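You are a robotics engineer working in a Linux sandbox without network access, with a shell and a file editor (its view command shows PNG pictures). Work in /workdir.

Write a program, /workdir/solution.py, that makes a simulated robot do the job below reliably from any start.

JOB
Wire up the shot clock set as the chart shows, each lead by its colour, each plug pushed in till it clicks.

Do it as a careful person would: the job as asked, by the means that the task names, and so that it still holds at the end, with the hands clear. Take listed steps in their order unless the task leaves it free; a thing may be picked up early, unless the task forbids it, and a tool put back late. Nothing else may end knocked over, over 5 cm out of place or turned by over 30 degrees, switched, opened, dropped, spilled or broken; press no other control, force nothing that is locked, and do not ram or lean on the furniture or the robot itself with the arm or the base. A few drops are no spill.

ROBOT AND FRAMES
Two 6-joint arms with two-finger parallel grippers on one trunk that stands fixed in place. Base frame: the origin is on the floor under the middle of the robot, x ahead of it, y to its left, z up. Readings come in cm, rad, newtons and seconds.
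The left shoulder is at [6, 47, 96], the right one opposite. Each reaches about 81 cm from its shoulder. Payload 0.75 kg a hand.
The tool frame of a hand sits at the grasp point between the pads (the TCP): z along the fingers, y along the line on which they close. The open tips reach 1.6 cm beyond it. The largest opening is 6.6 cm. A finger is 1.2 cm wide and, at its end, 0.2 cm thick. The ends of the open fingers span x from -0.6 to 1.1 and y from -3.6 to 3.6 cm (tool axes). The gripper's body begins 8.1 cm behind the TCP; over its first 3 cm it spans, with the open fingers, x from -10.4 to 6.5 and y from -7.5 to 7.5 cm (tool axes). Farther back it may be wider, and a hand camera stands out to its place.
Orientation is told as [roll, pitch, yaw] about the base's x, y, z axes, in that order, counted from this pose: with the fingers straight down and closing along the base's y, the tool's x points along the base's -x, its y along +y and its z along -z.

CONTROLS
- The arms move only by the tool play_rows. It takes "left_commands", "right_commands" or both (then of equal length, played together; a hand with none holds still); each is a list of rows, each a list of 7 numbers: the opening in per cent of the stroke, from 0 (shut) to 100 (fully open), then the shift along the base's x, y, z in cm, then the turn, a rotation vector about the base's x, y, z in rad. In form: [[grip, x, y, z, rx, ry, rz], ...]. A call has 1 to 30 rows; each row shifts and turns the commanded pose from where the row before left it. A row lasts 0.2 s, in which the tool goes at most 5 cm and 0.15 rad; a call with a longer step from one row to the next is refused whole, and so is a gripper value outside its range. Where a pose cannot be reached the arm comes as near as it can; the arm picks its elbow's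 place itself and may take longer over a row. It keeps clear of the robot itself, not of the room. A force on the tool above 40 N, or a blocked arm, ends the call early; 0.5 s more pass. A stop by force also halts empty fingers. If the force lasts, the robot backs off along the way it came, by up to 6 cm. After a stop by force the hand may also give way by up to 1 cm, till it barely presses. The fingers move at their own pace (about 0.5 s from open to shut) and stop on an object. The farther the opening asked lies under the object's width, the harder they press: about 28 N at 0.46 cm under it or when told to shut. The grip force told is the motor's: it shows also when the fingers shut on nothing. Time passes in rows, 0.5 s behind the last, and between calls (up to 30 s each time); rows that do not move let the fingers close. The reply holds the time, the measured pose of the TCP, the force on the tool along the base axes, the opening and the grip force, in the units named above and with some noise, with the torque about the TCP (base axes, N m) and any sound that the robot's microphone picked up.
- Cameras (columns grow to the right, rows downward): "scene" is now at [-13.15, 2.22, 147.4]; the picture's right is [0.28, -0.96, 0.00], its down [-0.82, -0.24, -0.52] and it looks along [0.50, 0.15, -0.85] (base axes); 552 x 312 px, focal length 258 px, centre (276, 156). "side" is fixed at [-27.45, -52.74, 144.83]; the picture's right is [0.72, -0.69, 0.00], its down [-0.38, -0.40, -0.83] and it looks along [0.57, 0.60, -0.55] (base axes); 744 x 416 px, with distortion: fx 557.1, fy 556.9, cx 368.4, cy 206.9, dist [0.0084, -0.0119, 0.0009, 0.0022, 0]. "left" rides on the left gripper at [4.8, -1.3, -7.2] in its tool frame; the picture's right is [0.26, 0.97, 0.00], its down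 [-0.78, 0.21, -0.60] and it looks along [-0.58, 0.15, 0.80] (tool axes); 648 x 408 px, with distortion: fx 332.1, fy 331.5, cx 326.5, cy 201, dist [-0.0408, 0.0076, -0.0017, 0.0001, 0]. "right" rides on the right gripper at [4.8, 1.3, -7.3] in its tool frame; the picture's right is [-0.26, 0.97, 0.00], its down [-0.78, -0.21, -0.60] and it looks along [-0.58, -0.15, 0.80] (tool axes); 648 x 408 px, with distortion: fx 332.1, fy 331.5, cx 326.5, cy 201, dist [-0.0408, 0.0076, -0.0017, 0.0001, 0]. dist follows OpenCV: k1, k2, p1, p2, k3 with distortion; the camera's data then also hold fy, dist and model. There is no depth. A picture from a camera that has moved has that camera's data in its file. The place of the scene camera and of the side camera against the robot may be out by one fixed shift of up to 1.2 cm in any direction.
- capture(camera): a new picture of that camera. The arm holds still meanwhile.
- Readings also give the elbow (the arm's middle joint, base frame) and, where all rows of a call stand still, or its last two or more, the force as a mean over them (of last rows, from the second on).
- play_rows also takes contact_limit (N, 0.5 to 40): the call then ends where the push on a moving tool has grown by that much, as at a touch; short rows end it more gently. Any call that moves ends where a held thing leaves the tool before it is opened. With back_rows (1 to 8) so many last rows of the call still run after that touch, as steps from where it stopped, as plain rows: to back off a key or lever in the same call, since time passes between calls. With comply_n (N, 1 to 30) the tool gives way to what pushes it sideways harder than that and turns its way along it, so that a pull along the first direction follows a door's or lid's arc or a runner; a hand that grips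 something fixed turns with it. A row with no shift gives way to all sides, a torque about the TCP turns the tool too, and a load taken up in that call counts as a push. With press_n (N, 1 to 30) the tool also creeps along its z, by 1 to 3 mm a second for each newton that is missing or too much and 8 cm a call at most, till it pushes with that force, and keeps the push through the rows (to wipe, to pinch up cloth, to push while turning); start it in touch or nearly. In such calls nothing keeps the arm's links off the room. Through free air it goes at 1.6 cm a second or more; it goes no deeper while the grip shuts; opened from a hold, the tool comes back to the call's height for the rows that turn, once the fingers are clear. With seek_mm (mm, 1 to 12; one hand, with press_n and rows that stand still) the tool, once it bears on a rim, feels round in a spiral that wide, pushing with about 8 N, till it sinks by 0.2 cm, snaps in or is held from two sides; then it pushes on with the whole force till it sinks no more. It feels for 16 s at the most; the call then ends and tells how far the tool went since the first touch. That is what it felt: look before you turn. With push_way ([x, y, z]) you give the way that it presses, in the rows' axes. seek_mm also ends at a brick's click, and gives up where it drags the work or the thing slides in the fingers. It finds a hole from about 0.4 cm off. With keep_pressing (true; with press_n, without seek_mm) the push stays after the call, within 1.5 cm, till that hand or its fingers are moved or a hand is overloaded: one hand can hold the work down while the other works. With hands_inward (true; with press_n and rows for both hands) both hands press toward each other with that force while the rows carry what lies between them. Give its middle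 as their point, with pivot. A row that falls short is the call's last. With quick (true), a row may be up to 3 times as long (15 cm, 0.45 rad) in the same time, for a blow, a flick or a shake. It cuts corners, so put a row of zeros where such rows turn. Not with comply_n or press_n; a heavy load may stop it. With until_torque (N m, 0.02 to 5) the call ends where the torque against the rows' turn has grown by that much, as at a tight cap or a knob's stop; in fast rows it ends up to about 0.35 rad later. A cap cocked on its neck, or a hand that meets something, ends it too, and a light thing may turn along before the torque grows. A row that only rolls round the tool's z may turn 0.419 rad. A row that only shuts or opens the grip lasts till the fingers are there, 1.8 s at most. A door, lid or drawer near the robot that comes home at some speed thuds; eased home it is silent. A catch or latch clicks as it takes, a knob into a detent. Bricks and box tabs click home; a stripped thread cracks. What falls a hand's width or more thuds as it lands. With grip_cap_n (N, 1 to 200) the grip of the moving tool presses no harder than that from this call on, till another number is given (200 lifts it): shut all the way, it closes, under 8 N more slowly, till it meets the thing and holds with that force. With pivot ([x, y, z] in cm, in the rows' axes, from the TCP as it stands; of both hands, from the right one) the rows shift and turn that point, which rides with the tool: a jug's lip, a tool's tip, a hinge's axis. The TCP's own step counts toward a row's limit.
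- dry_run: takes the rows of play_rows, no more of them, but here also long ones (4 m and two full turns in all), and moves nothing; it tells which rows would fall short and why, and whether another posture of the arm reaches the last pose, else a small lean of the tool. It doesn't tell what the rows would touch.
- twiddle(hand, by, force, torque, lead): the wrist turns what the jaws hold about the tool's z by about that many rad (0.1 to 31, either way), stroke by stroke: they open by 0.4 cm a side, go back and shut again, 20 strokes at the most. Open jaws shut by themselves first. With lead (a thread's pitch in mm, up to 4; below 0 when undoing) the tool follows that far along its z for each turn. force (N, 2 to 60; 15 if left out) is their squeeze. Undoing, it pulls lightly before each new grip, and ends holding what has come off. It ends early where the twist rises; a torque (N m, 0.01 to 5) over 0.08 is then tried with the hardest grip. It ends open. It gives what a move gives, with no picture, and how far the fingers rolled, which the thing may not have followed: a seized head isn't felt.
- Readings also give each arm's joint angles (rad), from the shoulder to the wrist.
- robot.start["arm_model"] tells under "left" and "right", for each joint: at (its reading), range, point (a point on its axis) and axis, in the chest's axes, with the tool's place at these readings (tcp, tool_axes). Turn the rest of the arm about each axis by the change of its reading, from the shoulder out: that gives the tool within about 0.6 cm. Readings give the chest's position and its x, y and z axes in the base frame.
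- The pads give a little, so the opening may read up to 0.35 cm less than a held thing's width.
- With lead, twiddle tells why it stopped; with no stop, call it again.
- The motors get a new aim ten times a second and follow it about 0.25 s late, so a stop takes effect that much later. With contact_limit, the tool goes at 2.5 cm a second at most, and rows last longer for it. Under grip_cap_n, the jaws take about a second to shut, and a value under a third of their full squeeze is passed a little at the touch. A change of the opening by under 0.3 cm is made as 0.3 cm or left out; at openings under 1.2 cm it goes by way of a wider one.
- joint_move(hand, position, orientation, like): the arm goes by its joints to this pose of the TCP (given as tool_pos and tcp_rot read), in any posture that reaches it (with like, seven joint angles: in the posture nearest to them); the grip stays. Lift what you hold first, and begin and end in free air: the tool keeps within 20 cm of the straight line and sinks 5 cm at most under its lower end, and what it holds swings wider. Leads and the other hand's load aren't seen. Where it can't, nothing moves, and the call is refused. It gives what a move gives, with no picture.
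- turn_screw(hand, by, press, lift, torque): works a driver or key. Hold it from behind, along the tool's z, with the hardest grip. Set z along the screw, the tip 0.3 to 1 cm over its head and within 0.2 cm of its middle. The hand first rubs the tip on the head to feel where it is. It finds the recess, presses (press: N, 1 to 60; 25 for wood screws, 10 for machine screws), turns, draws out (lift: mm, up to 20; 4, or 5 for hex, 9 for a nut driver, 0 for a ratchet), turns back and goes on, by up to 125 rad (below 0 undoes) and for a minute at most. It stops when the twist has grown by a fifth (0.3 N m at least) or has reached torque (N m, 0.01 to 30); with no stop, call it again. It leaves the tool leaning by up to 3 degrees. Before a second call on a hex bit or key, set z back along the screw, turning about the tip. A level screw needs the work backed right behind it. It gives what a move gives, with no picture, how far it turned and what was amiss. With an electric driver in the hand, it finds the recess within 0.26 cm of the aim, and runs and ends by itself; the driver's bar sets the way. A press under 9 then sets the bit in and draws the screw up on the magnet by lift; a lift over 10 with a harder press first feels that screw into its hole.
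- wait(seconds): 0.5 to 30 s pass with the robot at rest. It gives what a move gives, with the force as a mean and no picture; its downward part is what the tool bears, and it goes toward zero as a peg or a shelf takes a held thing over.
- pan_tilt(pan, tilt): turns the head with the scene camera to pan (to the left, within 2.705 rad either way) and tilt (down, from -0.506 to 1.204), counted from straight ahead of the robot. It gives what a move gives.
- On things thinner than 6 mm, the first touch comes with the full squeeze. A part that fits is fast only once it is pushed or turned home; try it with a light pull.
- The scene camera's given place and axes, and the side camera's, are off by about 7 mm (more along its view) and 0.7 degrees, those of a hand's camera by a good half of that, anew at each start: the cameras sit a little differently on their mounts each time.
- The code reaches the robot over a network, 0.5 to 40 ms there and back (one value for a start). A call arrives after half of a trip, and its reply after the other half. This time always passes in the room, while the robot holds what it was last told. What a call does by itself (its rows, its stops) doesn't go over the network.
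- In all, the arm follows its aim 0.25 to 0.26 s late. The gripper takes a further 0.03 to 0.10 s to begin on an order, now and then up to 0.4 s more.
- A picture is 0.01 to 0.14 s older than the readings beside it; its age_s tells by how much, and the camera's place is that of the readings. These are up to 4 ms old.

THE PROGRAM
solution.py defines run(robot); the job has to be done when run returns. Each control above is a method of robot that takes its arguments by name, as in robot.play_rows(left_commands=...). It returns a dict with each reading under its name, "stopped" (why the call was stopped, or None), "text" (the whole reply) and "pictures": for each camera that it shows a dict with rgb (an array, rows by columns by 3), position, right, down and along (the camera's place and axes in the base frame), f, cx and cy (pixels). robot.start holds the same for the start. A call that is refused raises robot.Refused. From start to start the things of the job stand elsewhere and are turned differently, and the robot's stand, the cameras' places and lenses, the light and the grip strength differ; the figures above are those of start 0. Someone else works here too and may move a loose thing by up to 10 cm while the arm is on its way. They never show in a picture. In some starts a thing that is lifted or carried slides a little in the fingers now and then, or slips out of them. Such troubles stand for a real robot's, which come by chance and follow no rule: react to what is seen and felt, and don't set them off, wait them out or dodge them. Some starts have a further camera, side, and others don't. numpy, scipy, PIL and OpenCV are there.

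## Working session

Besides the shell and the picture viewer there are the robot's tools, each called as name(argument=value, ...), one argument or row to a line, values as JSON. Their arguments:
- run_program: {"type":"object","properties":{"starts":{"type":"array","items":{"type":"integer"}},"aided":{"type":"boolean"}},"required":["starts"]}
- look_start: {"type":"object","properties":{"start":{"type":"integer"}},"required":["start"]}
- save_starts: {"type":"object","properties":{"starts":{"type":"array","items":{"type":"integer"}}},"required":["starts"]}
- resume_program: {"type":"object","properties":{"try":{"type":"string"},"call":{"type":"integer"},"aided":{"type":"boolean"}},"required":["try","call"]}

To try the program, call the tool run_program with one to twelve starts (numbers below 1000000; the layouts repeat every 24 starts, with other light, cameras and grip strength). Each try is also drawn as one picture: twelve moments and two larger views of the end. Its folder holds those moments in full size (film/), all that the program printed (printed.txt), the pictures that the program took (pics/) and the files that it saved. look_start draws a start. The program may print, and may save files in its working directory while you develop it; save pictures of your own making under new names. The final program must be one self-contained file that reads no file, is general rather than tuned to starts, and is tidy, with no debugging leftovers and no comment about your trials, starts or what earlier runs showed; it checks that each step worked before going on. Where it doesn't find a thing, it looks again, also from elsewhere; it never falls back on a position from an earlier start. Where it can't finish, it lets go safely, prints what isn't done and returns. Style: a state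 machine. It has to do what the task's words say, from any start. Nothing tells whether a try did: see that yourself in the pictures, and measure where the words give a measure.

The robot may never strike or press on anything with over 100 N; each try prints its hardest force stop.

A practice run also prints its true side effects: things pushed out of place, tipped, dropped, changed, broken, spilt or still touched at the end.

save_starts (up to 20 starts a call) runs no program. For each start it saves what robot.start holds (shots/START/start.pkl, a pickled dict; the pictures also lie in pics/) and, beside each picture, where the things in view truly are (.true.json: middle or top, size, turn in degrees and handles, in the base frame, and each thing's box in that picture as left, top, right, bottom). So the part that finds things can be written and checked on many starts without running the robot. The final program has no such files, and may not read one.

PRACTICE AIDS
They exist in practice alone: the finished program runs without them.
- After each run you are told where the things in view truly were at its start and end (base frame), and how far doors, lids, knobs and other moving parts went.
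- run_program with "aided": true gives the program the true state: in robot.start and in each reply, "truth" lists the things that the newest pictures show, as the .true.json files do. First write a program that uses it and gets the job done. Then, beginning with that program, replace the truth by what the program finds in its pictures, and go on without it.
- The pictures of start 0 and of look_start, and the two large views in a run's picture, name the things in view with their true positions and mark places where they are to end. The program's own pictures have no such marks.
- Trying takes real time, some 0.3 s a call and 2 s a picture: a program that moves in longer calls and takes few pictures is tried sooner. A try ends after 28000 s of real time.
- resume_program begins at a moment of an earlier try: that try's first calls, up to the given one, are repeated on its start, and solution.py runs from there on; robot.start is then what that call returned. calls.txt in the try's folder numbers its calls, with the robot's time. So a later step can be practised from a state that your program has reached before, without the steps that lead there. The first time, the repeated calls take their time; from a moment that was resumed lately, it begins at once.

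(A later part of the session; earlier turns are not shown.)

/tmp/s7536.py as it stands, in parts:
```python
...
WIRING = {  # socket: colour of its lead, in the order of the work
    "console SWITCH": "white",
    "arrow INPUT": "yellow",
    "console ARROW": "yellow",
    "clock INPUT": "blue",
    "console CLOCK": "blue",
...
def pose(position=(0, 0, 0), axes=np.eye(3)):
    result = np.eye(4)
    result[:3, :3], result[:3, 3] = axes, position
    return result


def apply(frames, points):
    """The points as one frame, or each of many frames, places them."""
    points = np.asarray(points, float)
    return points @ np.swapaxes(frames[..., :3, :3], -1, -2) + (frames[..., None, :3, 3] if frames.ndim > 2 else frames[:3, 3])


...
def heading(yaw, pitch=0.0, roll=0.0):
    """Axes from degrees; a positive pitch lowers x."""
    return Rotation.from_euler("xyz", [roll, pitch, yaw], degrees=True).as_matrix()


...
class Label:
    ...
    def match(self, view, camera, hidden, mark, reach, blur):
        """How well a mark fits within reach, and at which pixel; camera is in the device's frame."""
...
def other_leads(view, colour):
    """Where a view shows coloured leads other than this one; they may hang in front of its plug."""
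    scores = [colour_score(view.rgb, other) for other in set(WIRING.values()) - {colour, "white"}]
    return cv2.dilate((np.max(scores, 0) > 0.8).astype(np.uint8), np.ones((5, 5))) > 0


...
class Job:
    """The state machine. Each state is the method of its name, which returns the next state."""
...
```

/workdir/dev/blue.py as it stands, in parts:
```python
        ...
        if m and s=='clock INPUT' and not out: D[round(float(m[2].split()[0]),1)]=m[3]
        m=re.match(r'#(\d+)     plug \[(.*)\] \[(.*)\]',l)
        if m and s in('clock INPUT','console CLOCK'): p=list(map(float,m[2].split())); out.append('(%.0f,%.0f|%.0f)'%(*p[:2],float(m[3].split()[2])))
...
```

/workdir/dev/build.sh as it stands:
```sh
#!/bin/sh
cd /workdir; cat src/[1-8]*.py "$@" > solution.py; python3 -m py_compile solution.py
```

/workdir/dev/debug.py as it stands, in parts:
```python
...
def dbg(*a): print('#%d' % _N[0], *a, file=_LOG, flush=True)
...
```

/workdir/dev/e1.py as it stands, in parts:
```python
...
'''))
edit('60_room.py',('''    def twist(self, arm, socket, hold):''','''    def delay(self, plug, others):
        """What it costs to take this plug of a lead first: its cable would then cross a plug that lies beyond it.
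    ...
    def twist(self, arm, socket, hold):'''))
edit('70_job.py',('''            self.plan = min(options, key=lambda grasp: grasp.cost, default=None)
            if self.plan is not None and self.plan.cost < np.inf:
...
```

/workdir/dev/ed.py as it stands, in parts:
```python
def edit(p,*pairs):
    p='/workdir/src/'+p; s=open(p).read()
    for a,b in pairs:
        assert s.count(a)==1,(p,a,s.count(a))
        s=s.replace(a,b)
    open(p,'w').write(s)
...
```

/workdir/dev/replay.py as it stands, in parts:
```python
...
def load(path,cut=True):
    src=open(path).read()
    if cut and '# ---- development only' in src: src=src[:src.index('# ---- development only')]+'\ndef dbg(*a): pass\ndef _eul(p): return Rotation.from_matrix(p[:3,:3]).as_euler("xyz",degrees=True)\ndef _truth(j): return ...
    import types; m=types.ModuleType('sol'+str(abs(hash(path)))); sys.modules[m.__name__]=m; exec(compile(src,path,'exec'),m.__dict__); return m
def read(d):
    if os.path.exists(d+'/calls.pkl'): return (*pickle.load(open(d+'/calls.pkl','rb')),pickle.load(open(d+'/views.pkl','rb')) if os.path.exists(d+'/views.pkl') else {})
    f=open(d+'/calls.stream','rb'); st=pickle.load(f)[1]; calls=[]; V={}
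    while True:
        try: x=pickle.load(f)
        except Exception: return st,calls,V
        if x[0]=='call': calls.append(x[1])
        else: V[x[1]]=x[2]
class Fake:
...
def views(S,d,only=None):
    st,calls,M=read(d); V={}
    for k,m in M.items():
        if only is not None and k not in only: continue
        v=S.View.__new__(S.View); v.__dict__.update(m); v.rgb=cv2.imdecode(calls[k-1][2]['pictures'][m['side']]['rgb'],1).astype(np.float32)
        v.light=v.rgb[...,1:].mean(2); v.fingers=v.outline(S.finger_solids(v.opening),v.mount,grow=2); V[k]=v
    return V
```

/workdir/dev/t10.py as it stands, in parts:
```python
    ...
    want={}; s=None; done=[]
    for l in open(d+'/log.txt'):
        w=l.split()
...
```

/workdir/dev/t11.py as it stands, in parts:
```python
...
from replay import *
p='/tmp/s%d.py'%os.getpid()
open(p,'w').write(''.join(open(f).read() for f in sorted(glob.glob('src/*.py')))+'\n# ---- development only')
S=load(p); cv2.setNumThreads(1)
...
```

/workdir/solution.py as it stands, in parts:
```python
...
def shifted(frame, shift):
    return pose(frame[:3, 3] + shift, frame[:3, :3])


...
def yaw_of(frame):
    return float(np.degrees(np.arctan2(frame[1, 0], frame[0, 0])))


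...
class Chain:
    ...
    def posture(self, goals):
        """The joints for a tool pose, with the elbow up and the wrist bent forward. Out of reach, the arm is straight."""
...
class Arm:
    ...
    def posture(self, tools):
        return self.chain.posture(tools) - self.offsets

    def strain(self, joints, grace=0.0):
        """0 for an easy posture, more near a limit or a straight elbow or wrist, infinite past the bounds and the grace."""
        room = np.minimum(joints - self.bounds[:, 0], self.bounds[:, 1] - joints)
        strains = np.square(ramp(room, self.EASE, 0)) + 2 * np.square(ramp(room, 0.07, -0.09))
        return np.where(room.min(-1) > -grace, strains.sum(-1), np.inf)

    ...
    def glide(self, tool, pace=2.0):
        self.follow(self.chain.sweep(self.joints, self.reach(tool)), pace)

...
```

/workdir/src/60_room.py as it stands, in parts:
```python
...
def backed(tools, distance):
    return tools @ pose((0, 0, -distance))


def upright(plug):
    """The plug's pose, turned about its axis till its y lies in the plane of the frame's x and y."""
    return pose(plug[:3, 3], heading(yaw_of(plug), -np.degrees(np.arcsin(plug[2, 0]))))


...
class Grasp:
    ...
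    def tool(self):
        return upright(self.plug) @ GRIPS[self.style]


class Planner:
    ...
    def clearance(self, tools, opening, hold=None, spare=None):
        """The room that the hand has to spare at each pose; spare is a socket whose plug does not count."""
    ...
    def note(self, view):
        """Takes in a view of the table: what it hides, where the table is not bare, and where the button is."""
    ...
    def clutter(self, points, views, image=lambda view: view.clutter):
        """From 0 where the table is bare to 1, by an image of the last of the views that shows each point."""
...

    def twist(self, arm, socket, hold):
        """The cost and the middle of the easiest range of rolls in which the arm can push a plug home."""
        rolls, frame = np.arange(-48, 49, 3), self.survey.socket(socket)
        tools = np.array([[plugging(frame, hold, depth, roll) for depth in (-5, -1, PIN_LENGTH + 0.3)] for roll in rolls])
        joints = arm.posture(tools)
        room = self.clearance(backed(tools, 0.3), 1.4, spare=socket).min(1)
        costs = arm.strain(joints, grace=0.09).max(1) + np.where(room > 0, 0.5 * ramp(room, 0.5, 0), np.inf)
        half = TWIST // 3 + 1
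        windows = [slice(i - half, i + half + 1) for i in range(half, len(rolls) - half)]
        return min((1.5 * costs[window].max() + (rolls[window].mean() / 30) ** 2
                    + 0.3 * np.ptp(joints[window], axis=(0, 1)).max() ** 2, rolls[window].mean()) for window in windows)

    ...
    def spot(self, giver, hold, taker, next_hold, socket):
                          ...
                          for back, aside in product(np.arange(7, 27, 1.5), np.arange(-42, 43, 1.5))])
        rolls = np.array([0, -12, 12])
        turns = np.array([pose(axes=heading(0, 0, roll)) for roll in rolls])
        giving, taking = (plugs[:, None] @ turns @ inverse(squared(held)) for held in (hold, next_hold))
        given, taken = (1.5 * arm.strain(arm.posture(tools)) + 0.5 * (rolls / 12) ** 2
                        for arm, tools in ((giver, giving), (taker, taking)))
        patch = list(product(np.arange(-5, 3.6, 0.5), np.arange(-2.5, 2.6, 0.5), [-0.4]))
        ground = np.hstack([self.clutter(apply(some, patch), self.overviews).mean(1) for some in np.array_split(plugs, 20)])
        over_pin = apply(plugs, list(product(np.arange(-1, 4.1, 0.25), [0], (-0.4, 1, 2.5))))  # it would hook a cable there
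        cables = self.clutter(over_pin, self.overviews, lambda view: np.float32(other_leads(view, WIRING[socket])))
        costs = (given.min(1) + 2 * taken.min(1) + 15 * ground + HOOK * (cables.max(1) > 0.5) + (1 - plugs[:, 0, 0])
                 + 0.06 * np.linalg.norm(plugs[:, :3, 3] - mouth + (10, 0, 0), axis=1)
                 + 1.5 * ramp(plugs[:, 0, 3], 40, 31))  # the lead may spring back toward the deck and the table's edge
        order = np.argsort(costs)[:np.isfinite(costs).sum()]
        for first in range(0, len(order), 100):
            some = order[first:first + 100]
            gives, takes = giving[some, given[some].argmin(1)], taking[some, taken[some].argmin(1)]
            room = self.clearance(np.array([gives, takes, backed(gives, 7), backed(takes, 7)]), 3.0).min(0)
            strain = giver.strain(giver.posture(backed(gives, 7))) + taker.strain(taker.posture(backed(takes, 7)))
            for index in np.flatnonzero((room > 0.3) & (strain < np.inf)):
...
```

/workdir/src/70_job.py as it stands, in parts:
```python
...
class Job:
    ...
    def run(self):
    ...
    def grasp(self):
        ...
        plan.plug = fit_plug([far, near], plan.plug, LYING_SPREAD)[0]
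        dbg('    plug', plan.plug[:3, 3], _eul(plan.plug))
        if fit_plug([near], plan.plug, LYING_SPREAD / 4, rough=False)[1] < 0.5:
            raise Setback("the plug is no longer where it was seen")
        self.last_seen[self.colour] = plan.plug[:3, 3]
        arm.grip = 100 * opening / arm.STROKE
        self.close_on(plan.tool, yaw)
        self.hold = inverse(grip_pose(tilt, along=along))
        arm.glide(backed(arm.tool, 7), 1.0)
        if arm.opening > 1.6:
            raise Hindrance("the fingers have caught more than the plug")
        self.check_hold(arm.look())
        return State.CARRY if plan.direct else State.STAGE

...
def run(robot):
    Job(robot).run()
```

```bash
cd /workdir && cat /tmp/bash_jobs.1000/0e8aaf83a9f0/stdout | cut -c1-190; ls /tmp/spot_*; python3 - <<'E'
import glob,cv2,numpy as np
F=sorted(glob.glob('/tmp/spot_*.png'))[:12]
ims=[cv2.resize(cv2.imread(f),None,fx=.7,fy=.7,interpolation=cv2.INTER_AREA) for f in F]
while len(ims)%4: ims.append(ims[0]*0)
cv2.imwrite('dev/a.png',np.vstack([np.hstack(ims[j:j+4]) for j in range(0,len(ims),4)]))
E
```

```text
dock, console SWITCH: the tip missed the hole
runs/036_start165 118 arrow INPUT (([39.7 , -7.14, 73.7 ]), -20, (2.77), (0.0)) same
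runs/036_start165 311 console CLOCK (([38.59, -0.17, 73.7 ]), 20, (2.48), (0.04)) same
runs/036_start160 97 arrow INPUT (([39.9 , -2.11, 73.7 ]), 0, (2.61), (0.0)) same
dock, arrow INPUT: the tip missed the hole
dock, arrow INPUT: the tip missed the hole
runs/036_start160 338 console CLOCK (([39.2 ,  0.27, 73.7 ]), 20, (1.71), (0.0)) same
runs/036_start161 114 arrow INPUT (([39.78, -3.33, 73.7 ]), 0, (2.44), (0.0)) same
runs/036_start161 304 console CLOCK (([42.86, -0.96, 73.7 ]), 20, (1.99), (0.0)) same
runs/036_start164 41 console SWITCH (([ 44.22, -25.5 ,  73.7 ]), -60, (1.96), (0.05)) same
runs/036_start164 122 arrow INPUT (([39.11,  0.56, 73.7 ]), 20, (2.79), (0.0)) same
runs/036_start164 323 console CLOCK (([40.4 , -1.59, 73.7 ]), 0, (2.51), (0.07)) (([44.9 , -0.09, 73.7 ]), 20, (2.64), (0.02))
runs/036_start167 96 arrow INPUT (([40.4 , -2.72, 73.7 ]), 0, (2.54), (0.0)) same
runs/036_start167 293 console CLOCK (([39.82, -3.29, 73.7 ]), 0, (2.39), (0.06)) (([44.32, -3.29, 73.7 ]), 0, (2.41), (0.01))
runs/036_start175 98 arrow INPUT (([39.86, -0.48, 73.7 ]), 0, (2.43), (0.01)) same
runs/036_start175 326 console CLOCK (([44.26,  3.47, 73.7 ]), 40, (2.19), (0.0)) same
runs/036_start177 97 arrow INPUT (([39.51, -2.64, 73.7 ]), 0, (2.47), (0.0)) same
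runs/036_start177 186 console ARROW (([44.12,  8.76, 73.7 ]), 0, (0.36), (0.0)) same
runs/036_start177 313 console CLOCK (([43.51,  1.39, 73.7 ]), 20, (2.0), (0.0)) same
dock, console SWITCH: the tip missed the hole
dock, console SWITCH: the tip missed the hole
runs/036_start179 129 arrow INPUT (([39.37, -1.56, 73.7 ]), 0, (3.12), (0.04)) same
runs/036_start179 221 console ARROW (([42.4 ,  6.76, 73.7 ]), -20, (1.39), (0.06)) same
runs/036_start179 350 console CLOCK (([40.49, -0.81, 73.7 ]), 0, (2.03), (0.04)) same
runs/036_start180 96 arrow INPUT (([37.94,  1.99, 73.7 ]), 0, (3.69), (0.05)) same
All plugs are home.
dock, console SWITCH: the tip missed the hole
runs/036_start166 115 arrow INPUT (([36.66,  5.67, 73.7 ]), 20, (3.34), (0.0)) same
runs/036_start166 151 arrow INPUT (([ 45.67, -28.84,  73.7 ]), 60, (2.11), (0.06)) same
seat, arrow INPUT: the right arm did not finish its move: stopped in row 4 (right hand): the held thing left the tool; the commanded pose is now the measured one
runs/036_start166 404 console CLOCK (([33.66,  3.52, 73.7 ]), 20, (2.6), (0.03)) same
runs/035_start150 96 arrow INPUT (([39.47, -0.42, 73.7 ]), 0, (2.53), (0.0)) same
grasp, arrow INPUT: the fingers closed on 0.99 cm, not on the plug
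grasp, arrow INPUT: the fingers closed on 1.06 cm, not on the plug
dock, console CLOCK: the plug has slid in the fingers
runs/035_start150 367 console CLOCK (([40.66,  0.52, 73.7 ]), 0, (1.68), (0.01)) same
runs/035_start154 100 arrow INPUT (([40.17, -3.5 , 73.7 ]), 0, (2.72), (0.0)) same
grasp, clock INPUT: the left arm fell short
runs/035_start154 diverged (232, 'capture', 'play_rows')
/tmp/spot_diff_164_323.png
/tmp/spot_diff_167_293.png
/tmp/spot_same_150_367.png
/tmp/spot_same_160_338.png
/tmp/spot_same_161_304.png
/tmp/spot_same_165_311.png
/tmp/spot_same_166_404.png
/tmp/spot_same_175_326.png
/tmp/spot_same_177_313.png
/tmp/spot_same_179_350.png
```

View /workdir/dev/a.png

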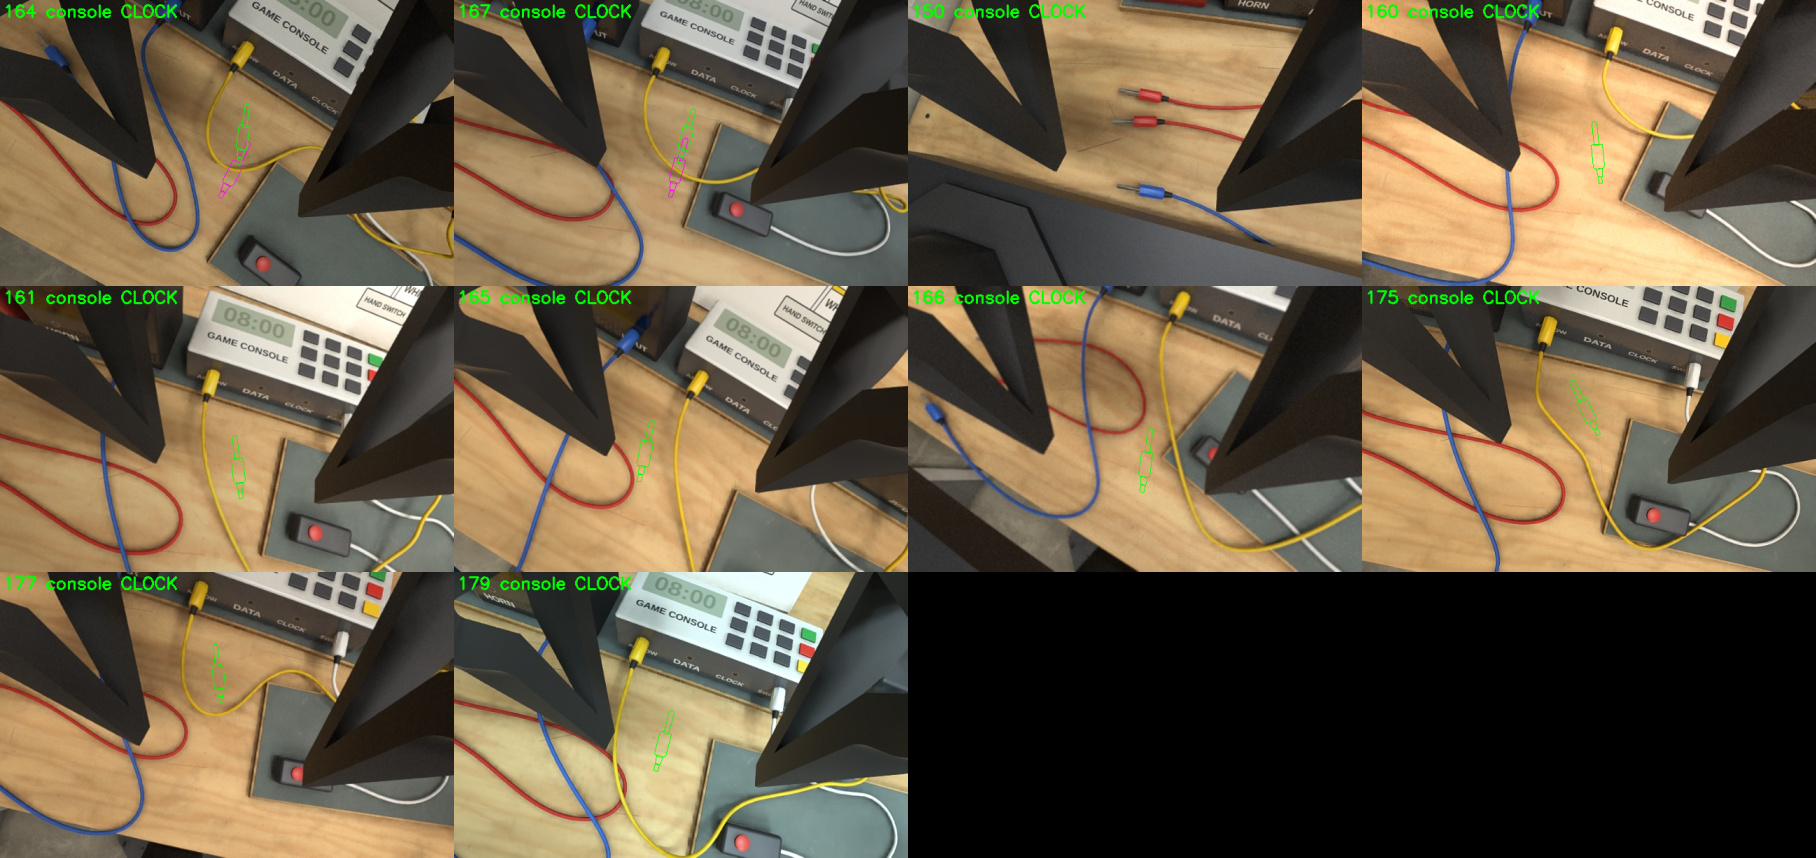

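```bash
cd /workdir && cat > dev/t12.py <<'E'
import sys,re,glob,time; sys.path.insert(0,'dev')
from replay import *
from itertools import product
p='/tmp/s%d.py'%os.getpid()
open(p,'w').write(''.join(open(f).read() for f in sorted(glob.glob('src/*.py')))+'\n# ---- development only')
S=load(p); cv2.setNumThreads(1); n=0
for d in sorted(glob.glob(sys.argv[1])):
    V=views(S,d); K=sorted(V); J=S.Job(Fake(d)); J.calibration.placed=True
    L=open(d+'/log.txt').read().split('\n')
    for i,l in enumerate(L):
        w=l.split()
        if len(w)<2 or not w[0].startswith('#'): continue
        k=int(w[0][1:])
        if w[1]=='SEARCH': a=k
        if w[1]=='SCOUT': over=[x for x in K if a<x<=k]; s=' '.join(w[2:4])
        if w[1]=='replan': far=k
        m=re.match(r'#(\d+)     plug \[(.*)\] \[(.*)\]',l)
        if m:
            n+=1
            e=list(map(float,m[3].split())); plug=S.pose(list(map(float,m[2].split())),S.heading(*e[::-1]))
            for x in over+[far]:
                J.calibration.frame=lambda device=None: V[x].frame; J.planner.note(V[x])
            P=np.array([list(product(np.arange(0,3.1,0.2),[0],np.arange(0.4,4.1,0.3)))]); pts=S.apply(S.upright(plug),P)
            im=lambda v: np.float32(S.other_leads(v,S.WIRING[s]))
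            A=J.planner.clutter(pts,[V[x] for x in over],im)>.5; B=J.planner.clutter(pts,[V[far]],im)>.5
            if (A&B).any() or A.any() and B.any():
                q=P[A&B]; print(d,k,s,A.sum(),B.sum(),len(q),q.mean(0) if len(q) else '',flush=True)
                if len(q):
                    nx=[x for x in K if x>k][0]
                    r=np.hstack([cv2.resize(V[x].rgb[::-1,::-1,::-1].astype(np.uint8)[100:,130:520],(290,230),interpolation=cv2.INTER_AREA) for x in (over[-1],far,nx)])
                    cv2.putText(r,'%s #%d %s'%(d[-3:],k,s),(4,20),0,.7,(0,255,0),2); cv2.imwrite('/tmp/hook_%s_%d.png'%(d[-3:],k),r)
print(n,'grasps')
E
export OMP_NUM_THREADS=1 OPENBLAS_NUM_THREADS=1; rm -f /tmp/hook_*
python3 dev/t12.py 'runs/03[34]*' > /tmp/a.txt 2>&1 &
python3 dev/t12.py 'runs/03[56]*' > /tmp/b.txt 2>&1; wait; cat /tmp/a.txt /tmp/b.txt; python3 - <<'E'
import glob,cv2,numpy as np
ims=[cv2.imread(f) for f in sorted(glob.glob('/tmp/hook_*.png'))[:14]]
while len(ims)%2: ims.append(ims[0]*0)
cv2.imwrite('dev/a.png',np.vstack([np.hstack(ims[j:j+2]) for j in range(0,len(ims),2)]))
E
```

```text
runs/033_start133 307 console CLOCK 1 44 1 [3. 0. 4.]
runs/033_start136 330 console CLOCK 28 20 15 [2.52 0.   3.62]
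runs/033_start141 304 console CLOCK 88 61 29 [0.81 0.   3.26]
runs/033_start143 317 console CLOCK 41 27 23 [2.39 0.   3.66]
runs/034_start163 322 console CLOCK 36 33 25 [2.44 0.   3.58]
213 grasps
runs/035_start150 386 console CLOCK 14 44 0 
runs/035_start150 415 console CLOCK 57 43 11 [2.65 0.   0.75]
runs/035_start153 121 arrow INPUT 29 50 5 [2.96 0.   0.94]
runs/035_start154 123 arrow INPUT 21 35 6 [1.13 0.   3.05]
runs/035_start154 317 console CLOCK 57 44 8 [2.7 0.  1.9]
runs/035_start182 346 console CLOCK 56 43 14 [1.4  0.   3.25]
runs/035_start182 495 horn INPUT 30 67 30 [0.77 0.   0.72]
runs/035_start182 518 horn INPUT 83 120 30 [1.15 0.   2.14]
runs/035_start217 442 console CLOCK 41 1 0 
runs/036_start157 342 console CLOCK 43 73 25 [2.79 0.   2.62]
runs/036_start160 357 console CLOCK 16 22 6 [2.8  0.   3.35]
runs/036_start165 330 console CLOCK 85 57 25 [0.66 0.   3.21]
runs/036_start177 120 arrow INPUT 143 22 9 [1.93 0.   1.13]
211 grasps
```

View /workdir/dev/a.png

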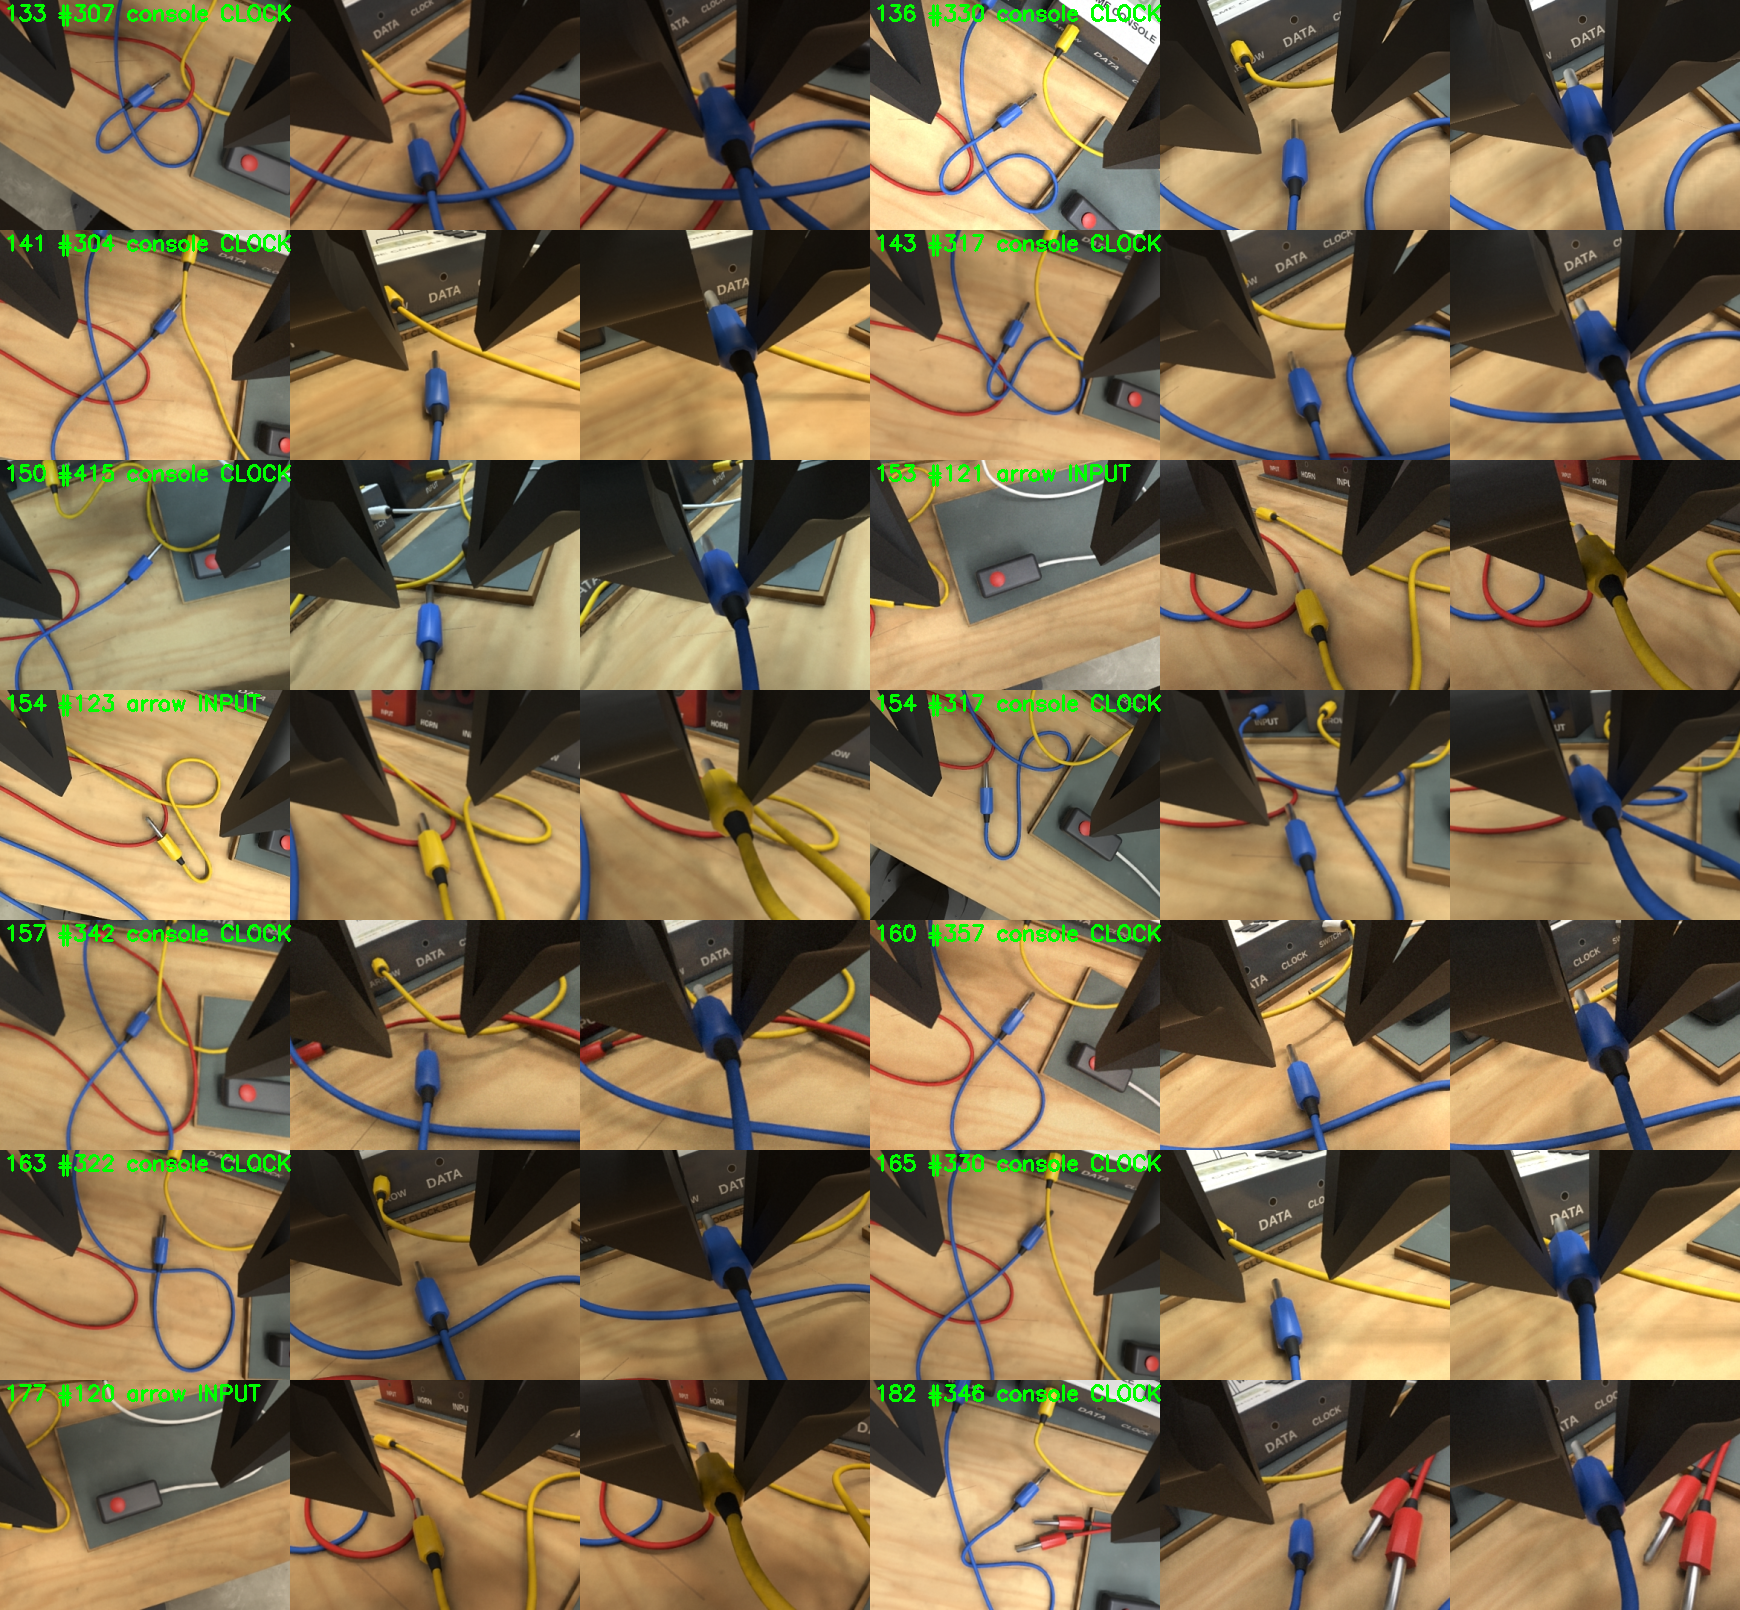

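```bash
cd /workdir && python3 - <<'E'
import sys; sys.path.insert(0,'dev')
from ed import *
edit('60_room.py',
('''    def twist(self, arm, socket, hold):
''','''    def cables(self, points, views, colour):
        """Whether a lead of another colour shows at each point."""
        return self.clutter(points, views, lambda view: np.float32(other_leads(view, colour))) > 0.5

    def lifting(self, arm, plug, view, colour):
        """The tool poses for lifting a gripped plug. Its pin is first drawn back if it would hook another lead."""
        swept = np.array([[apply(plug, (x, 0, 0)) - rise * arm.tool[:3, 2] for x in np.arange(0, 3.5, 0.2)]
                          for rise in np.arange(0.5, 5, 0.3)])
        hooks = np.any(self.cables(swept, self.overviews, colour) & self.cables(swept, [view], colour))
        detour = np.array([shifted(backed(arm.tool, rise), -2 * heading(yaw_of(plug))[:, 0]) for rise in (1.5, 7)])
        dbg('    hooks', hooks, self.clearance(detour, arm.opening), arm.strain(arm.posture(detour)))
        if hooks and self.clearance(detour, arm.opening).min() > 0.3 and arm.strain(arm.posture(detour)).max() < np.inf:
            return detour
        return [backed(arm.tool, 7)]

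    def twist(self, arm, socket, hold):
'''),
('''        over_pin = apply(plugs, list(product(np.arange(-1, 4.1, 0.25), [0], (-0.4, 1, 2.5))))  # it would hook a cable there
        cables = self.clutter(over_pin, self.overviews, lambda view: np.float32(other_leads(view, WIRING[socket])))
        costs = (given.min(1) + 2 * taken.min(1) + 15 * ground + HOOK * (cables.max(1) > 0.5) + (1 - plugs[:, 0, 0])
''','''        over_pin = apply(plugs, list(product(np.arange(-1, 4.1, 0.25), [0], (-0.4, 1, 2.5))))
        crossed = self.cables(over_pin, self.overviews, WIRING[socket]).any(1)
        costs = (given.min(1) + 2 * taken.min(1) + 15 * ground + 2 * crossed + (1 - plugs[:, 0, 0])
'''))
edit('70_job.py',
('''        arm.glide(backed(arm.tool, 7), 1.0)
''','''        for tool in self.planner.lifting(arm, plan.plug, far.view, self.colour):
            arm.glide(tool, 1.0)
'''))
E
sh dev/build.sh dev/debug.py; grep -n "def sample" -A8 src/20_camera.py
cat > /tmp/q.py <<'E'
import sys; sys.path.insert(0,'dev')
from replay import *
S=load('solution.py')
S.dbg=lambda *a: print(F.i,*a) if a[0].strip() in('hooks','spot') else None
F=Fake('runs/036_start165'); J=S.Job(F)
try: J.run()
except AssertionError as e: print('diverged',e)
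E
timeout 500 python3 /tmp/q.py
```

```text
59:def sample(image, pixels):
60-    """The image's values at a table of pixels."""
61-    return cv2.remap(image, pixels.astype(np.float32), None, cv2.INTER_LINEAR, borderMode=cv2.BORDER_REPLICATE)
62-
63-
64-def box_corners(low, high):
65-    return np.array([(x, y, z) for x in (low[0], high[0]) for y in (low[1], high[1]) for z in (low[2], high[2])], float)
66-
67-
40     hooks False [3.19 3.59] [0. 0.]
dock, console SWITCH: the tip missed the hole
104       spot [ 41.2  -10.14  73.7 ] -20 4.66 0.1
116     hooks False [0.81 1.98] [0. 0.]
118       spot [39.7  -7.14 73.7 ] -20 2.77 0.0
146     hooks False [2.17 5.15] [0.18 0.04]
204     hooks False [2.18 5.9 ] [0.29 0.  ]
257     hooks False [1.83 2.45] [0.27 0.17]
297       spot [40.09 -4.67 73.7 ] 20 2.94 0.02
309     hooks False [2.13 6.07] [0. 0.]
311       spot [38.59 -0.17 73.7 ] 20 2.48 0.04
335     hooks True [2.16 6.32] [0.47 0.2 ]
grasp, console CLOCK: the right arm fell short
diverged (337, 'capture', 'play_rows')
```

run_program(
  starts=[237,261,260,263,254],
)

```text
start 237: the program ran to its end; ended at 984 s after 538 calls; force stops 0; side effects: none; picture: runs/040_start237/film.png
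truly, at the start (base frame, cm): blue lead middle [23.7, 16.0, 73.4]; blue plug middle [25.1, 32.6, 73.7], turned -2.0 degrees; blue plug middle [29.1, 32.2, 73.7], turned 6.0 degrees; red lead middle [33.8, 10.6, 73.4]; red plug middle [33.3, 27.3, 73.7], turned 10.0 degrees; red plug middle [37.3, 27.3, 73.7], turned 16.0 degrees; yellow lead middle [40.8, 12.4, 73.5]; yellow plug middle [40.8, 29.2, 73.7], turned 23.0 degrees; yellow plug middle [44.8, 29.1, 73.7], turned 11.0 degrees; white lead middle [33.7, -34.1, 74.3]; white plug middle [36.3, -19.1, 74.8], turned 3.0 degrees; hand switch middle [29.4, -19.5, 75.3], turned -87.0 degrees; game horn middle [53.3, 28.8, 79.8], turned -90.0 degrees; game console middle [53.5, -10.7, 77.3], turned -90.0 degrees; shot clock set board middle [53.5, -4.2, 73.5], turned -90.0 degrees; shot clock middle [53.3, 12.8, 80.8], turned -90.0 degrees
truly, at the end (base frame, cm): blue lead middle [36.1, -2.3, 75.5]; blue plug middle [49.9, -13.9, 77.6], turned -90.0 degrees; blue plug middle [50.1, 8.4, 77.6], turned -61.0 degrees; red lead middle [33.2, 22.3, 75.3]; red plug middle [49.3, 28.7, 77.6], turned 90.0 degrees; red plug middle [50.2, 17.4, 77.6], turned 87.0 degrees; yellow lead middle [35.2, -17.4, 75.7]; yellow plug middle [49.2, -34.3, 77.6], turned -91.0 degrees; yellow plug middle [50.3, -1.9, 77.6], turned 90.0 degrees; white lead middle [36.6, -30.6, 75.0]; white plug middle [49.7, -19.9, 77.6], turned -92.0 degrees; hand switch board middle [34.7, -31.0, 73.5], turned -90.0 degrees; possession arrow middle [54.2, -34.3, 79.8], turned -90.0 degrees; game horn middle [54.3, 28.7, 79.8], turned -90.0 degrees; hand switch middle [31.1, -18.8, 75.3], turned -93.0 degrees
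All plugs are home.

start 261: the program ran to its end; ended at 880 s after 484 calls; force stops 0; side effects: none; picture: runs/040_start261/film.png
truly, at the start (base frame, cm): blue lead middle [23.7, 16.0, 73.4]; blue plug middle [25.1, 32.6, 73.7], turned -2.0 degrees; blue plug middle [29.0, 32.2, 73.7], turned 6.0 degrees; red lead middle [33.8, 10.6, 73.4]; red plug middle [33.3, 27.3, 73.7], turned 10.0 degrees; red plug middle [37.3, 27.3, 73.7], turned 16.0 degrees; yellow lead middle [40.8, 12.5, 73.5]; yellow plug middle [40.8, 29.2, 73.7], turned 23.0 degrees; yellow plug middle [44.8, 29.1, 73.7], turned 11.0 degrees; white lead middle [33.8, -34.1, 74.3]; white plug middle [36.4, -19.1, 74.8], turned 3.0 degrees; game horn middle [53.3, 28.8, 79.8], turned -90.0 degrees; hand switch middle [29.4, -19.5, 75.3], turned -87.0 degrees; game console middle [53.5, -10.7, 77.3], turned -90.0 degrees; shot clock middle [53.3, 12.8, 80.8], turned -90.0 degrees; shot clock set board middle [53.5, -4.2, 73.5], turned -90.0 degrees
truly, at the end (base frame, cm): blue lead middle [35.1, -2.3, 75.5]; blue plug middle [49.0, -13.7, 77.6], turned -89.0 degrees; blue plug middle [49.0, 8.3, 77.6], turned -67.0 degrees; red lead middle [32.4, 22.7, 75.2]; red plug middle [49.0, 28.8, 77.6], turned 88.0 degrees; red plug middle [49.0, 17.4, 77.6], turned 88.0 degrees; yellow lead middle [34.4, -18.1, 76.1]; yellow plug middle [48.9, -34.1, 77.6], turned -90.0 degrees; yellow plug middle [49.0, -1.7, 77.6], turned -92.0 degrees; white lead middle [35.7, -30.9, 75.0]; white plug middle [49.0, -19.7, 77.6], turned -90.0 degrees; hand switch board middle [33.6, -31.2, 73.5], turned -87.0 degrees; possession arrow middle [54.0, -34.1, 79.8], turned -90.0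 degrees; game horn middle [54.0, 28.8, 79.8], turned -90.0 degrees; hand switch middle [29.4, -19.4, 75.3], turned -87.0 degrees
All plugs are home.

start 260: the program ran to its end; ended at 907 s after 490 calls; force stops 0; side effects: none; picture: runs/040_start260/film.png
truly, at the start (base frame, cm): blue lead middle [40.7, 25.3, 73.4]; blue plug middle [36.7, 41.6, 73.8], turned 10.0 degrees; blue plug middle [40.4, 42.3, 73.8], turned 10.0 degrees; red lead middle [34.2, 15.5, 73.4]; red plug middle [33.3, 32.3, 73.7], turned 3.0 degrees; red plug middle [37.2, 32.3, 73.8], turned 0.0 degrees; yellow lead middle [45.4, 16.5, 73.5]; yellow plug middle [41.2, 32.9, 73.8], turned 10.0 degrees; yellow plug middle [45.1, 33.6, 73.8], turned 10.0 degrees; white lead middle [33.6, -25.1, 74.3]; white plug middle [38.8, -10.8, 74.8], turned -7.0 degrees; hand switch middle [31.8, -10.0, 75.3], turned -97.0 degrees; hand switch board middle [33.9, -22.3, 73.5], turned -97.0 degrees; game console middle [56.5, -4.2, 77.3], turned -92.0 degrees; game horn middle [57.9, 35.3, 79.8], turned -92.0 degrees; shot clock set board middle [56.8, 2.3, 73.5], turned -92.0 degrees
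truly, at the end (base frame, cm): blue lead middle [39.3, 4.2, 75.4]; blue plug middle [52.1, -7.0, 77.6], turned -92.0 degrees; blue plug middle [53.1, 15.1, 77.6], turned -93.0 degrees; red lead middle [37.4, 29.9, 75.2]; red plug middle [54.1, 35.5, 77.6], turned 86.0 degrees; red plug middle [53.6, 24.0, 77.6], turned 85.0 degrees; yellow lead middle [43.0, -11.2, 75.2]; yellow plug middle [52.6, 5.0, 77.6], turned 90.0 degrees; yellow plug middle [51.0, -27.4, 77.7], turned -93.0 degrees; white lead middle [37.3, -22.5, 74.8]; white plug middle [51.9, -13.0, 77.6], turned -92.0 degrees; game horn middle [59.2, 35.3, 79.8], turned -93.0 degrees; hand switch board middle [33.9, -22.3, 73.5], turned -97.0 degrees; possession arrow middle [56.0, -27.6, 79.8], turned -93.0 degrees
All plugs are home.

start 263: the program ran to its end; ended at 984 s after 539 calls; force stops 0; side effects: none; picture: runs/040_start263/film.png
truly, at the start (base frame, cm): blue lead middle [31.3, 10.7, 73.4]; blue plug middle [25.7, 26.5, 73.7], turned 30.0 degrees; blue plug middle [29.6, 27.6, 73.7], turned -15.0 degrees; red lead middle [34.3, 15.5, 73.4]; red plug middle [33.3, 32.3, 73.7], turned 177.0 degrees; red plug middle [37.3, 32.3, 73.7], turned 159.0 degrees; yellow lead middle [44.2, 17.6, 73.4]; yellow plug middle [43.1, 34.3, 73.7], turned 13.0 degrees; yellow plug middle [47.1, 34.5, 73.7], turned 12.0 degrees; white lead middle [38.1, -27.3, 74.3]; white plug middle [43.1, -12.9, 74.8], turned -6.0 degrees; hand switch middle [36.1, -12.2, 75.3], turned -96.0 degrees; game console middle [56.5, -6.2, 77.3], turned -92.0 degrees; shot clock set board middle [56.8, 0.3, 73.5], turned -92.0 degrees; hand switch board middle [38.4, -24.5, 73.5], turned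 -96.0 degrees; shot clock middle [57.1, 17.3, 80.8], turned -92.0 degrees
truly, at the end (base frame, cm): blue lead middle [39.0, 3.0, 75.4]; blue plug middle [52.5, -8.8, 77.6], turned 78.0 degrees; blue plug middle [52.9, 13.1, 77.6], turned 82.0 degrees; red lead middle [36.9, 27.6, 75.2]; red plug middle [53.5, 33.3, 77.6], turned 88.0 degrees; red plug middle [53.5, 22.1, 77.6], turned 85.0 degrees; yellow lead middle [43.8, -15.2, 75.6]; yellow plug middle [51.2, -29.6, 77.6], turned -92.0 degrees; yellow plug middle [53.5, 3.2, 77.6], turned -92.0 degrees; white lead middle [40.8, -24.8, 75.3]; white plug middle [52.0, -14.8, 77.6], turned -95.0 degrees; hand switch board middle [38.4, -24.5, 73.5], turned -96.0 degrees; possession arrow middle [56.3, -29.8, 79.8], turned -92.0 degrees; game horn middle [58.5, 33.2, 79.8], turned -92.0 degrees
All plugs are home.

start 254: the program ran to its end; ended at 1002 s after 568 calls; force stops 0; side effects: none; picture: runs/040_start254/film.png
truly, at the start (base frame, cm): blue lead middle [28.2, 11.4, 73.4]; blue plug middle [24.7, 27.8, 73.7], turned 21.0 degrees; blue plug middle [28.6, 28.5, 73.7], turned 27.0 degrees; red lead middle [33.9, 16.8, 73.5]; red plug middle [32.9, 33.5, 73.7], turned 153.0 degrees; red plug middle [36.9, 33.7, 73.7], turned -178.0 degrees; yellow lead middle [41.7, 19.4, 73.5]; yellow plug middle [40.7, 36.1, 73.7], turned 43.0 degrees; yellow plug middle [44.7, 36.2, 73.7], turned 164.0 degrees; white lead middle [32.8, -26.9, 74.3]; white plug middle [35.8, -12.0, 74.8], turned 2.0 degrees; game horn middle [52.8, 33.5, 79.8], turned -89.0 degrees; hand switch middle [28.8, -12.2, 75.3], turned -88.0 degrees; shot clock middle [53.0, 17.5, 80.8], turned -89.0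 degrees; game console middle [53.5, -6.0, 77.3], turned -89.0 degrees; hand switch board middle [32.7, -24.1, 73.5], turned -88.0 degrees
truly, at the end (base frame, cm): blue lead middle [35.5, 2.1, 75.2]; blue plug middle [49.2, -8.8, 77.6], turned -84.0 degrees; blue plug middle [49.0, 13.0, 77.6], turned 87.0 degrees; red lead middle [32.4, 27.3, 75.3]; red plug middle [48.9, 33.7, 77.6], turned 88.0 degrees; red plug middle [48.9, 22.0, 77.6], turned 89.0 degrees; yellow lead middle [37.7, -13.3, 76.4]; yellow plug middle [49.2, -29.4, 77.6], turned -90.0 degrees; yellow plug middle [49.3, 3.2, 77.6], turned 90.0 degrees; white lead middle [34.7, -24.8, 75.0]; white plug middle [49.2, -14.8, 77.6], turned -90.0 degrees; game horn middle [54.0, 33.6, 79.8], turned -90.0 degrees; hand switch board middle [32.4, -24.1, 73.5], turned -87.0 degrees; possession arrow middle [54.3, -29.4, 79.8], turned -90.0 degrees; shot clock middle [53.9, 17.6, 80.8], turned -90.0 degrees
grasp, console ARROW: the left arm did not finish its move: stopped in row 4 (left hand): the held thing left the tool; the commanded pose is now the measured one
grasp, console ARROW: the left arm did not finish its move: stopped in row 6 (left hand): the held thing left the tool; the commanded pose is now the measured one
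All plugs are home.
```

```bash
cd /workdir; grep -A3 "hooks True" runs/040*/log.txt | cut -c1-190; grep -E " (SEARCH|GRASP|STAGE|CARRY|DOCK|RELEASE|REGRIP) " runs/040_start237/log.txt | awk '{printf "%s %s %s %s; ",$1,$2,$4,$5}'; cat dev/show.py | head -12
```

```text
runs/040_start237/log.txt:#365     hooks True [2.14 4.97] [0.11 0.  ]
runs/040_start237/log.txt-#366     follow right 3 [ 68.  50.  76. -42.  51. 123.] miss [0.13 0.28 0.51] [-0.13 -0.44 -0.34  0.48 -0.07 -0.33]
runs/040_start237/log.txt-#367     follow right 4 [ 71.  44.  78. -39.  56. 121.] miss [-0.09 -0.1   0.16] [-0.03 -0.63  0.8   0.07 -0.55  0.47]
runs/040_start237/log.txt-#368       near 1.65 [ 0.2  -0.   -0.09] 0.9
--
runs/040_start261/log.txt:#324     hooks True [2.21 6.92] [0.18 0.01]
runs/040_start261/log.txt-#325     follow right 3 [ 66.  52.  70. -32.  53.  93.] miss [0.14 0.12 0.53] [-0.09 -0.41 -0.32  0.22  0.42 -0.22]
runs/040_start261/log.txt-#326     follow right 4 [ 68.  46.  71. -30.  59.  92.] miss [0.06 0.05 0.36] [-0.08 -0.65  0.53 -0.03 -0.59  0.24]
runs/040_start261/log.txt-#327       near 1.66 [-0.13  0.02  0.07] 0.8
#25 SEARCH SWITCH right; #29 GRASP SWITCH right; #42 CARRY SWITCH right; #48 DOCK SWITCH right; #76 RELEASE SWITCH right; #82 SEARCH INPUT right; #87 GRASP INPUT left; #99 STAGE INPUT left; #108 SEARCH INPUT left; #117 GRASP INPUT right; #133 CARRY INPUT right; #138 DOCK INPUT right; #165 RELEASE INPUT right; #171 SEARCH ARROW right; #184 GRASP ARROW left; #200 CARRY ARROW left; #205 DOCK ARROW left; #240 RELEASE ARROW left; #246 REGRIP ARROW left; #263 RELEASE ARROW right; #269 SEARCH INPUT right; #274 GRASP INPUT left; #286 CARRY INPUT left; #291 DOCK INPUT left; #319 RELEASE INPUT left; #325 SEARCH CLOCK left; #329 GRASP CLOCK left; #341 STAGE CLOCK left; #350 SEARCH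 CLOCK left; #355 GRASP CLOCK right; #368 CARRY CLOCK right; #373 DOCK CLOCK right; #400 RELEASE CLOCK right; #406 SEARCH HORN right; #411 GRASP HORN left; #423 CARRY HORN left; #428 DOCK HORN left; #461 RELEASE HORN left; #467 SEARCH INPUT left; #471 GRASP INPUT left; #483 CARRY INPUT left; #488 DOCK INPUT left; #514 RELEASE INPUT left; import sys,pickle,cv2,numpy as np
# usage: show.py rundir cols scale [x0,y0,x1,y1] call numbers or ranges a-b (all captures in it)
d,cols,sc=sys.argv[1],int(sys.argv[2]),float(sys.argv[3]); a=sys.argv[4:]; box=None
if ',' in a[0]: box=list(map(int,a.pop(0).split(',')))
from replay import read
st,calls,_=read(d); ims=[]
for t in a:
    lo,hi=(map(int,t.split('-')) if '-' in t else (int(t),int(t)))
    for k in range(lo,min(hi,len(calls))+1):
        if calls[k-1][0]!='capture': continue
        for c,p in calls[k-1][2]['pictures'].items():
            im=cv2.imdecode(p['rgb'],1)[...,::-1]
```

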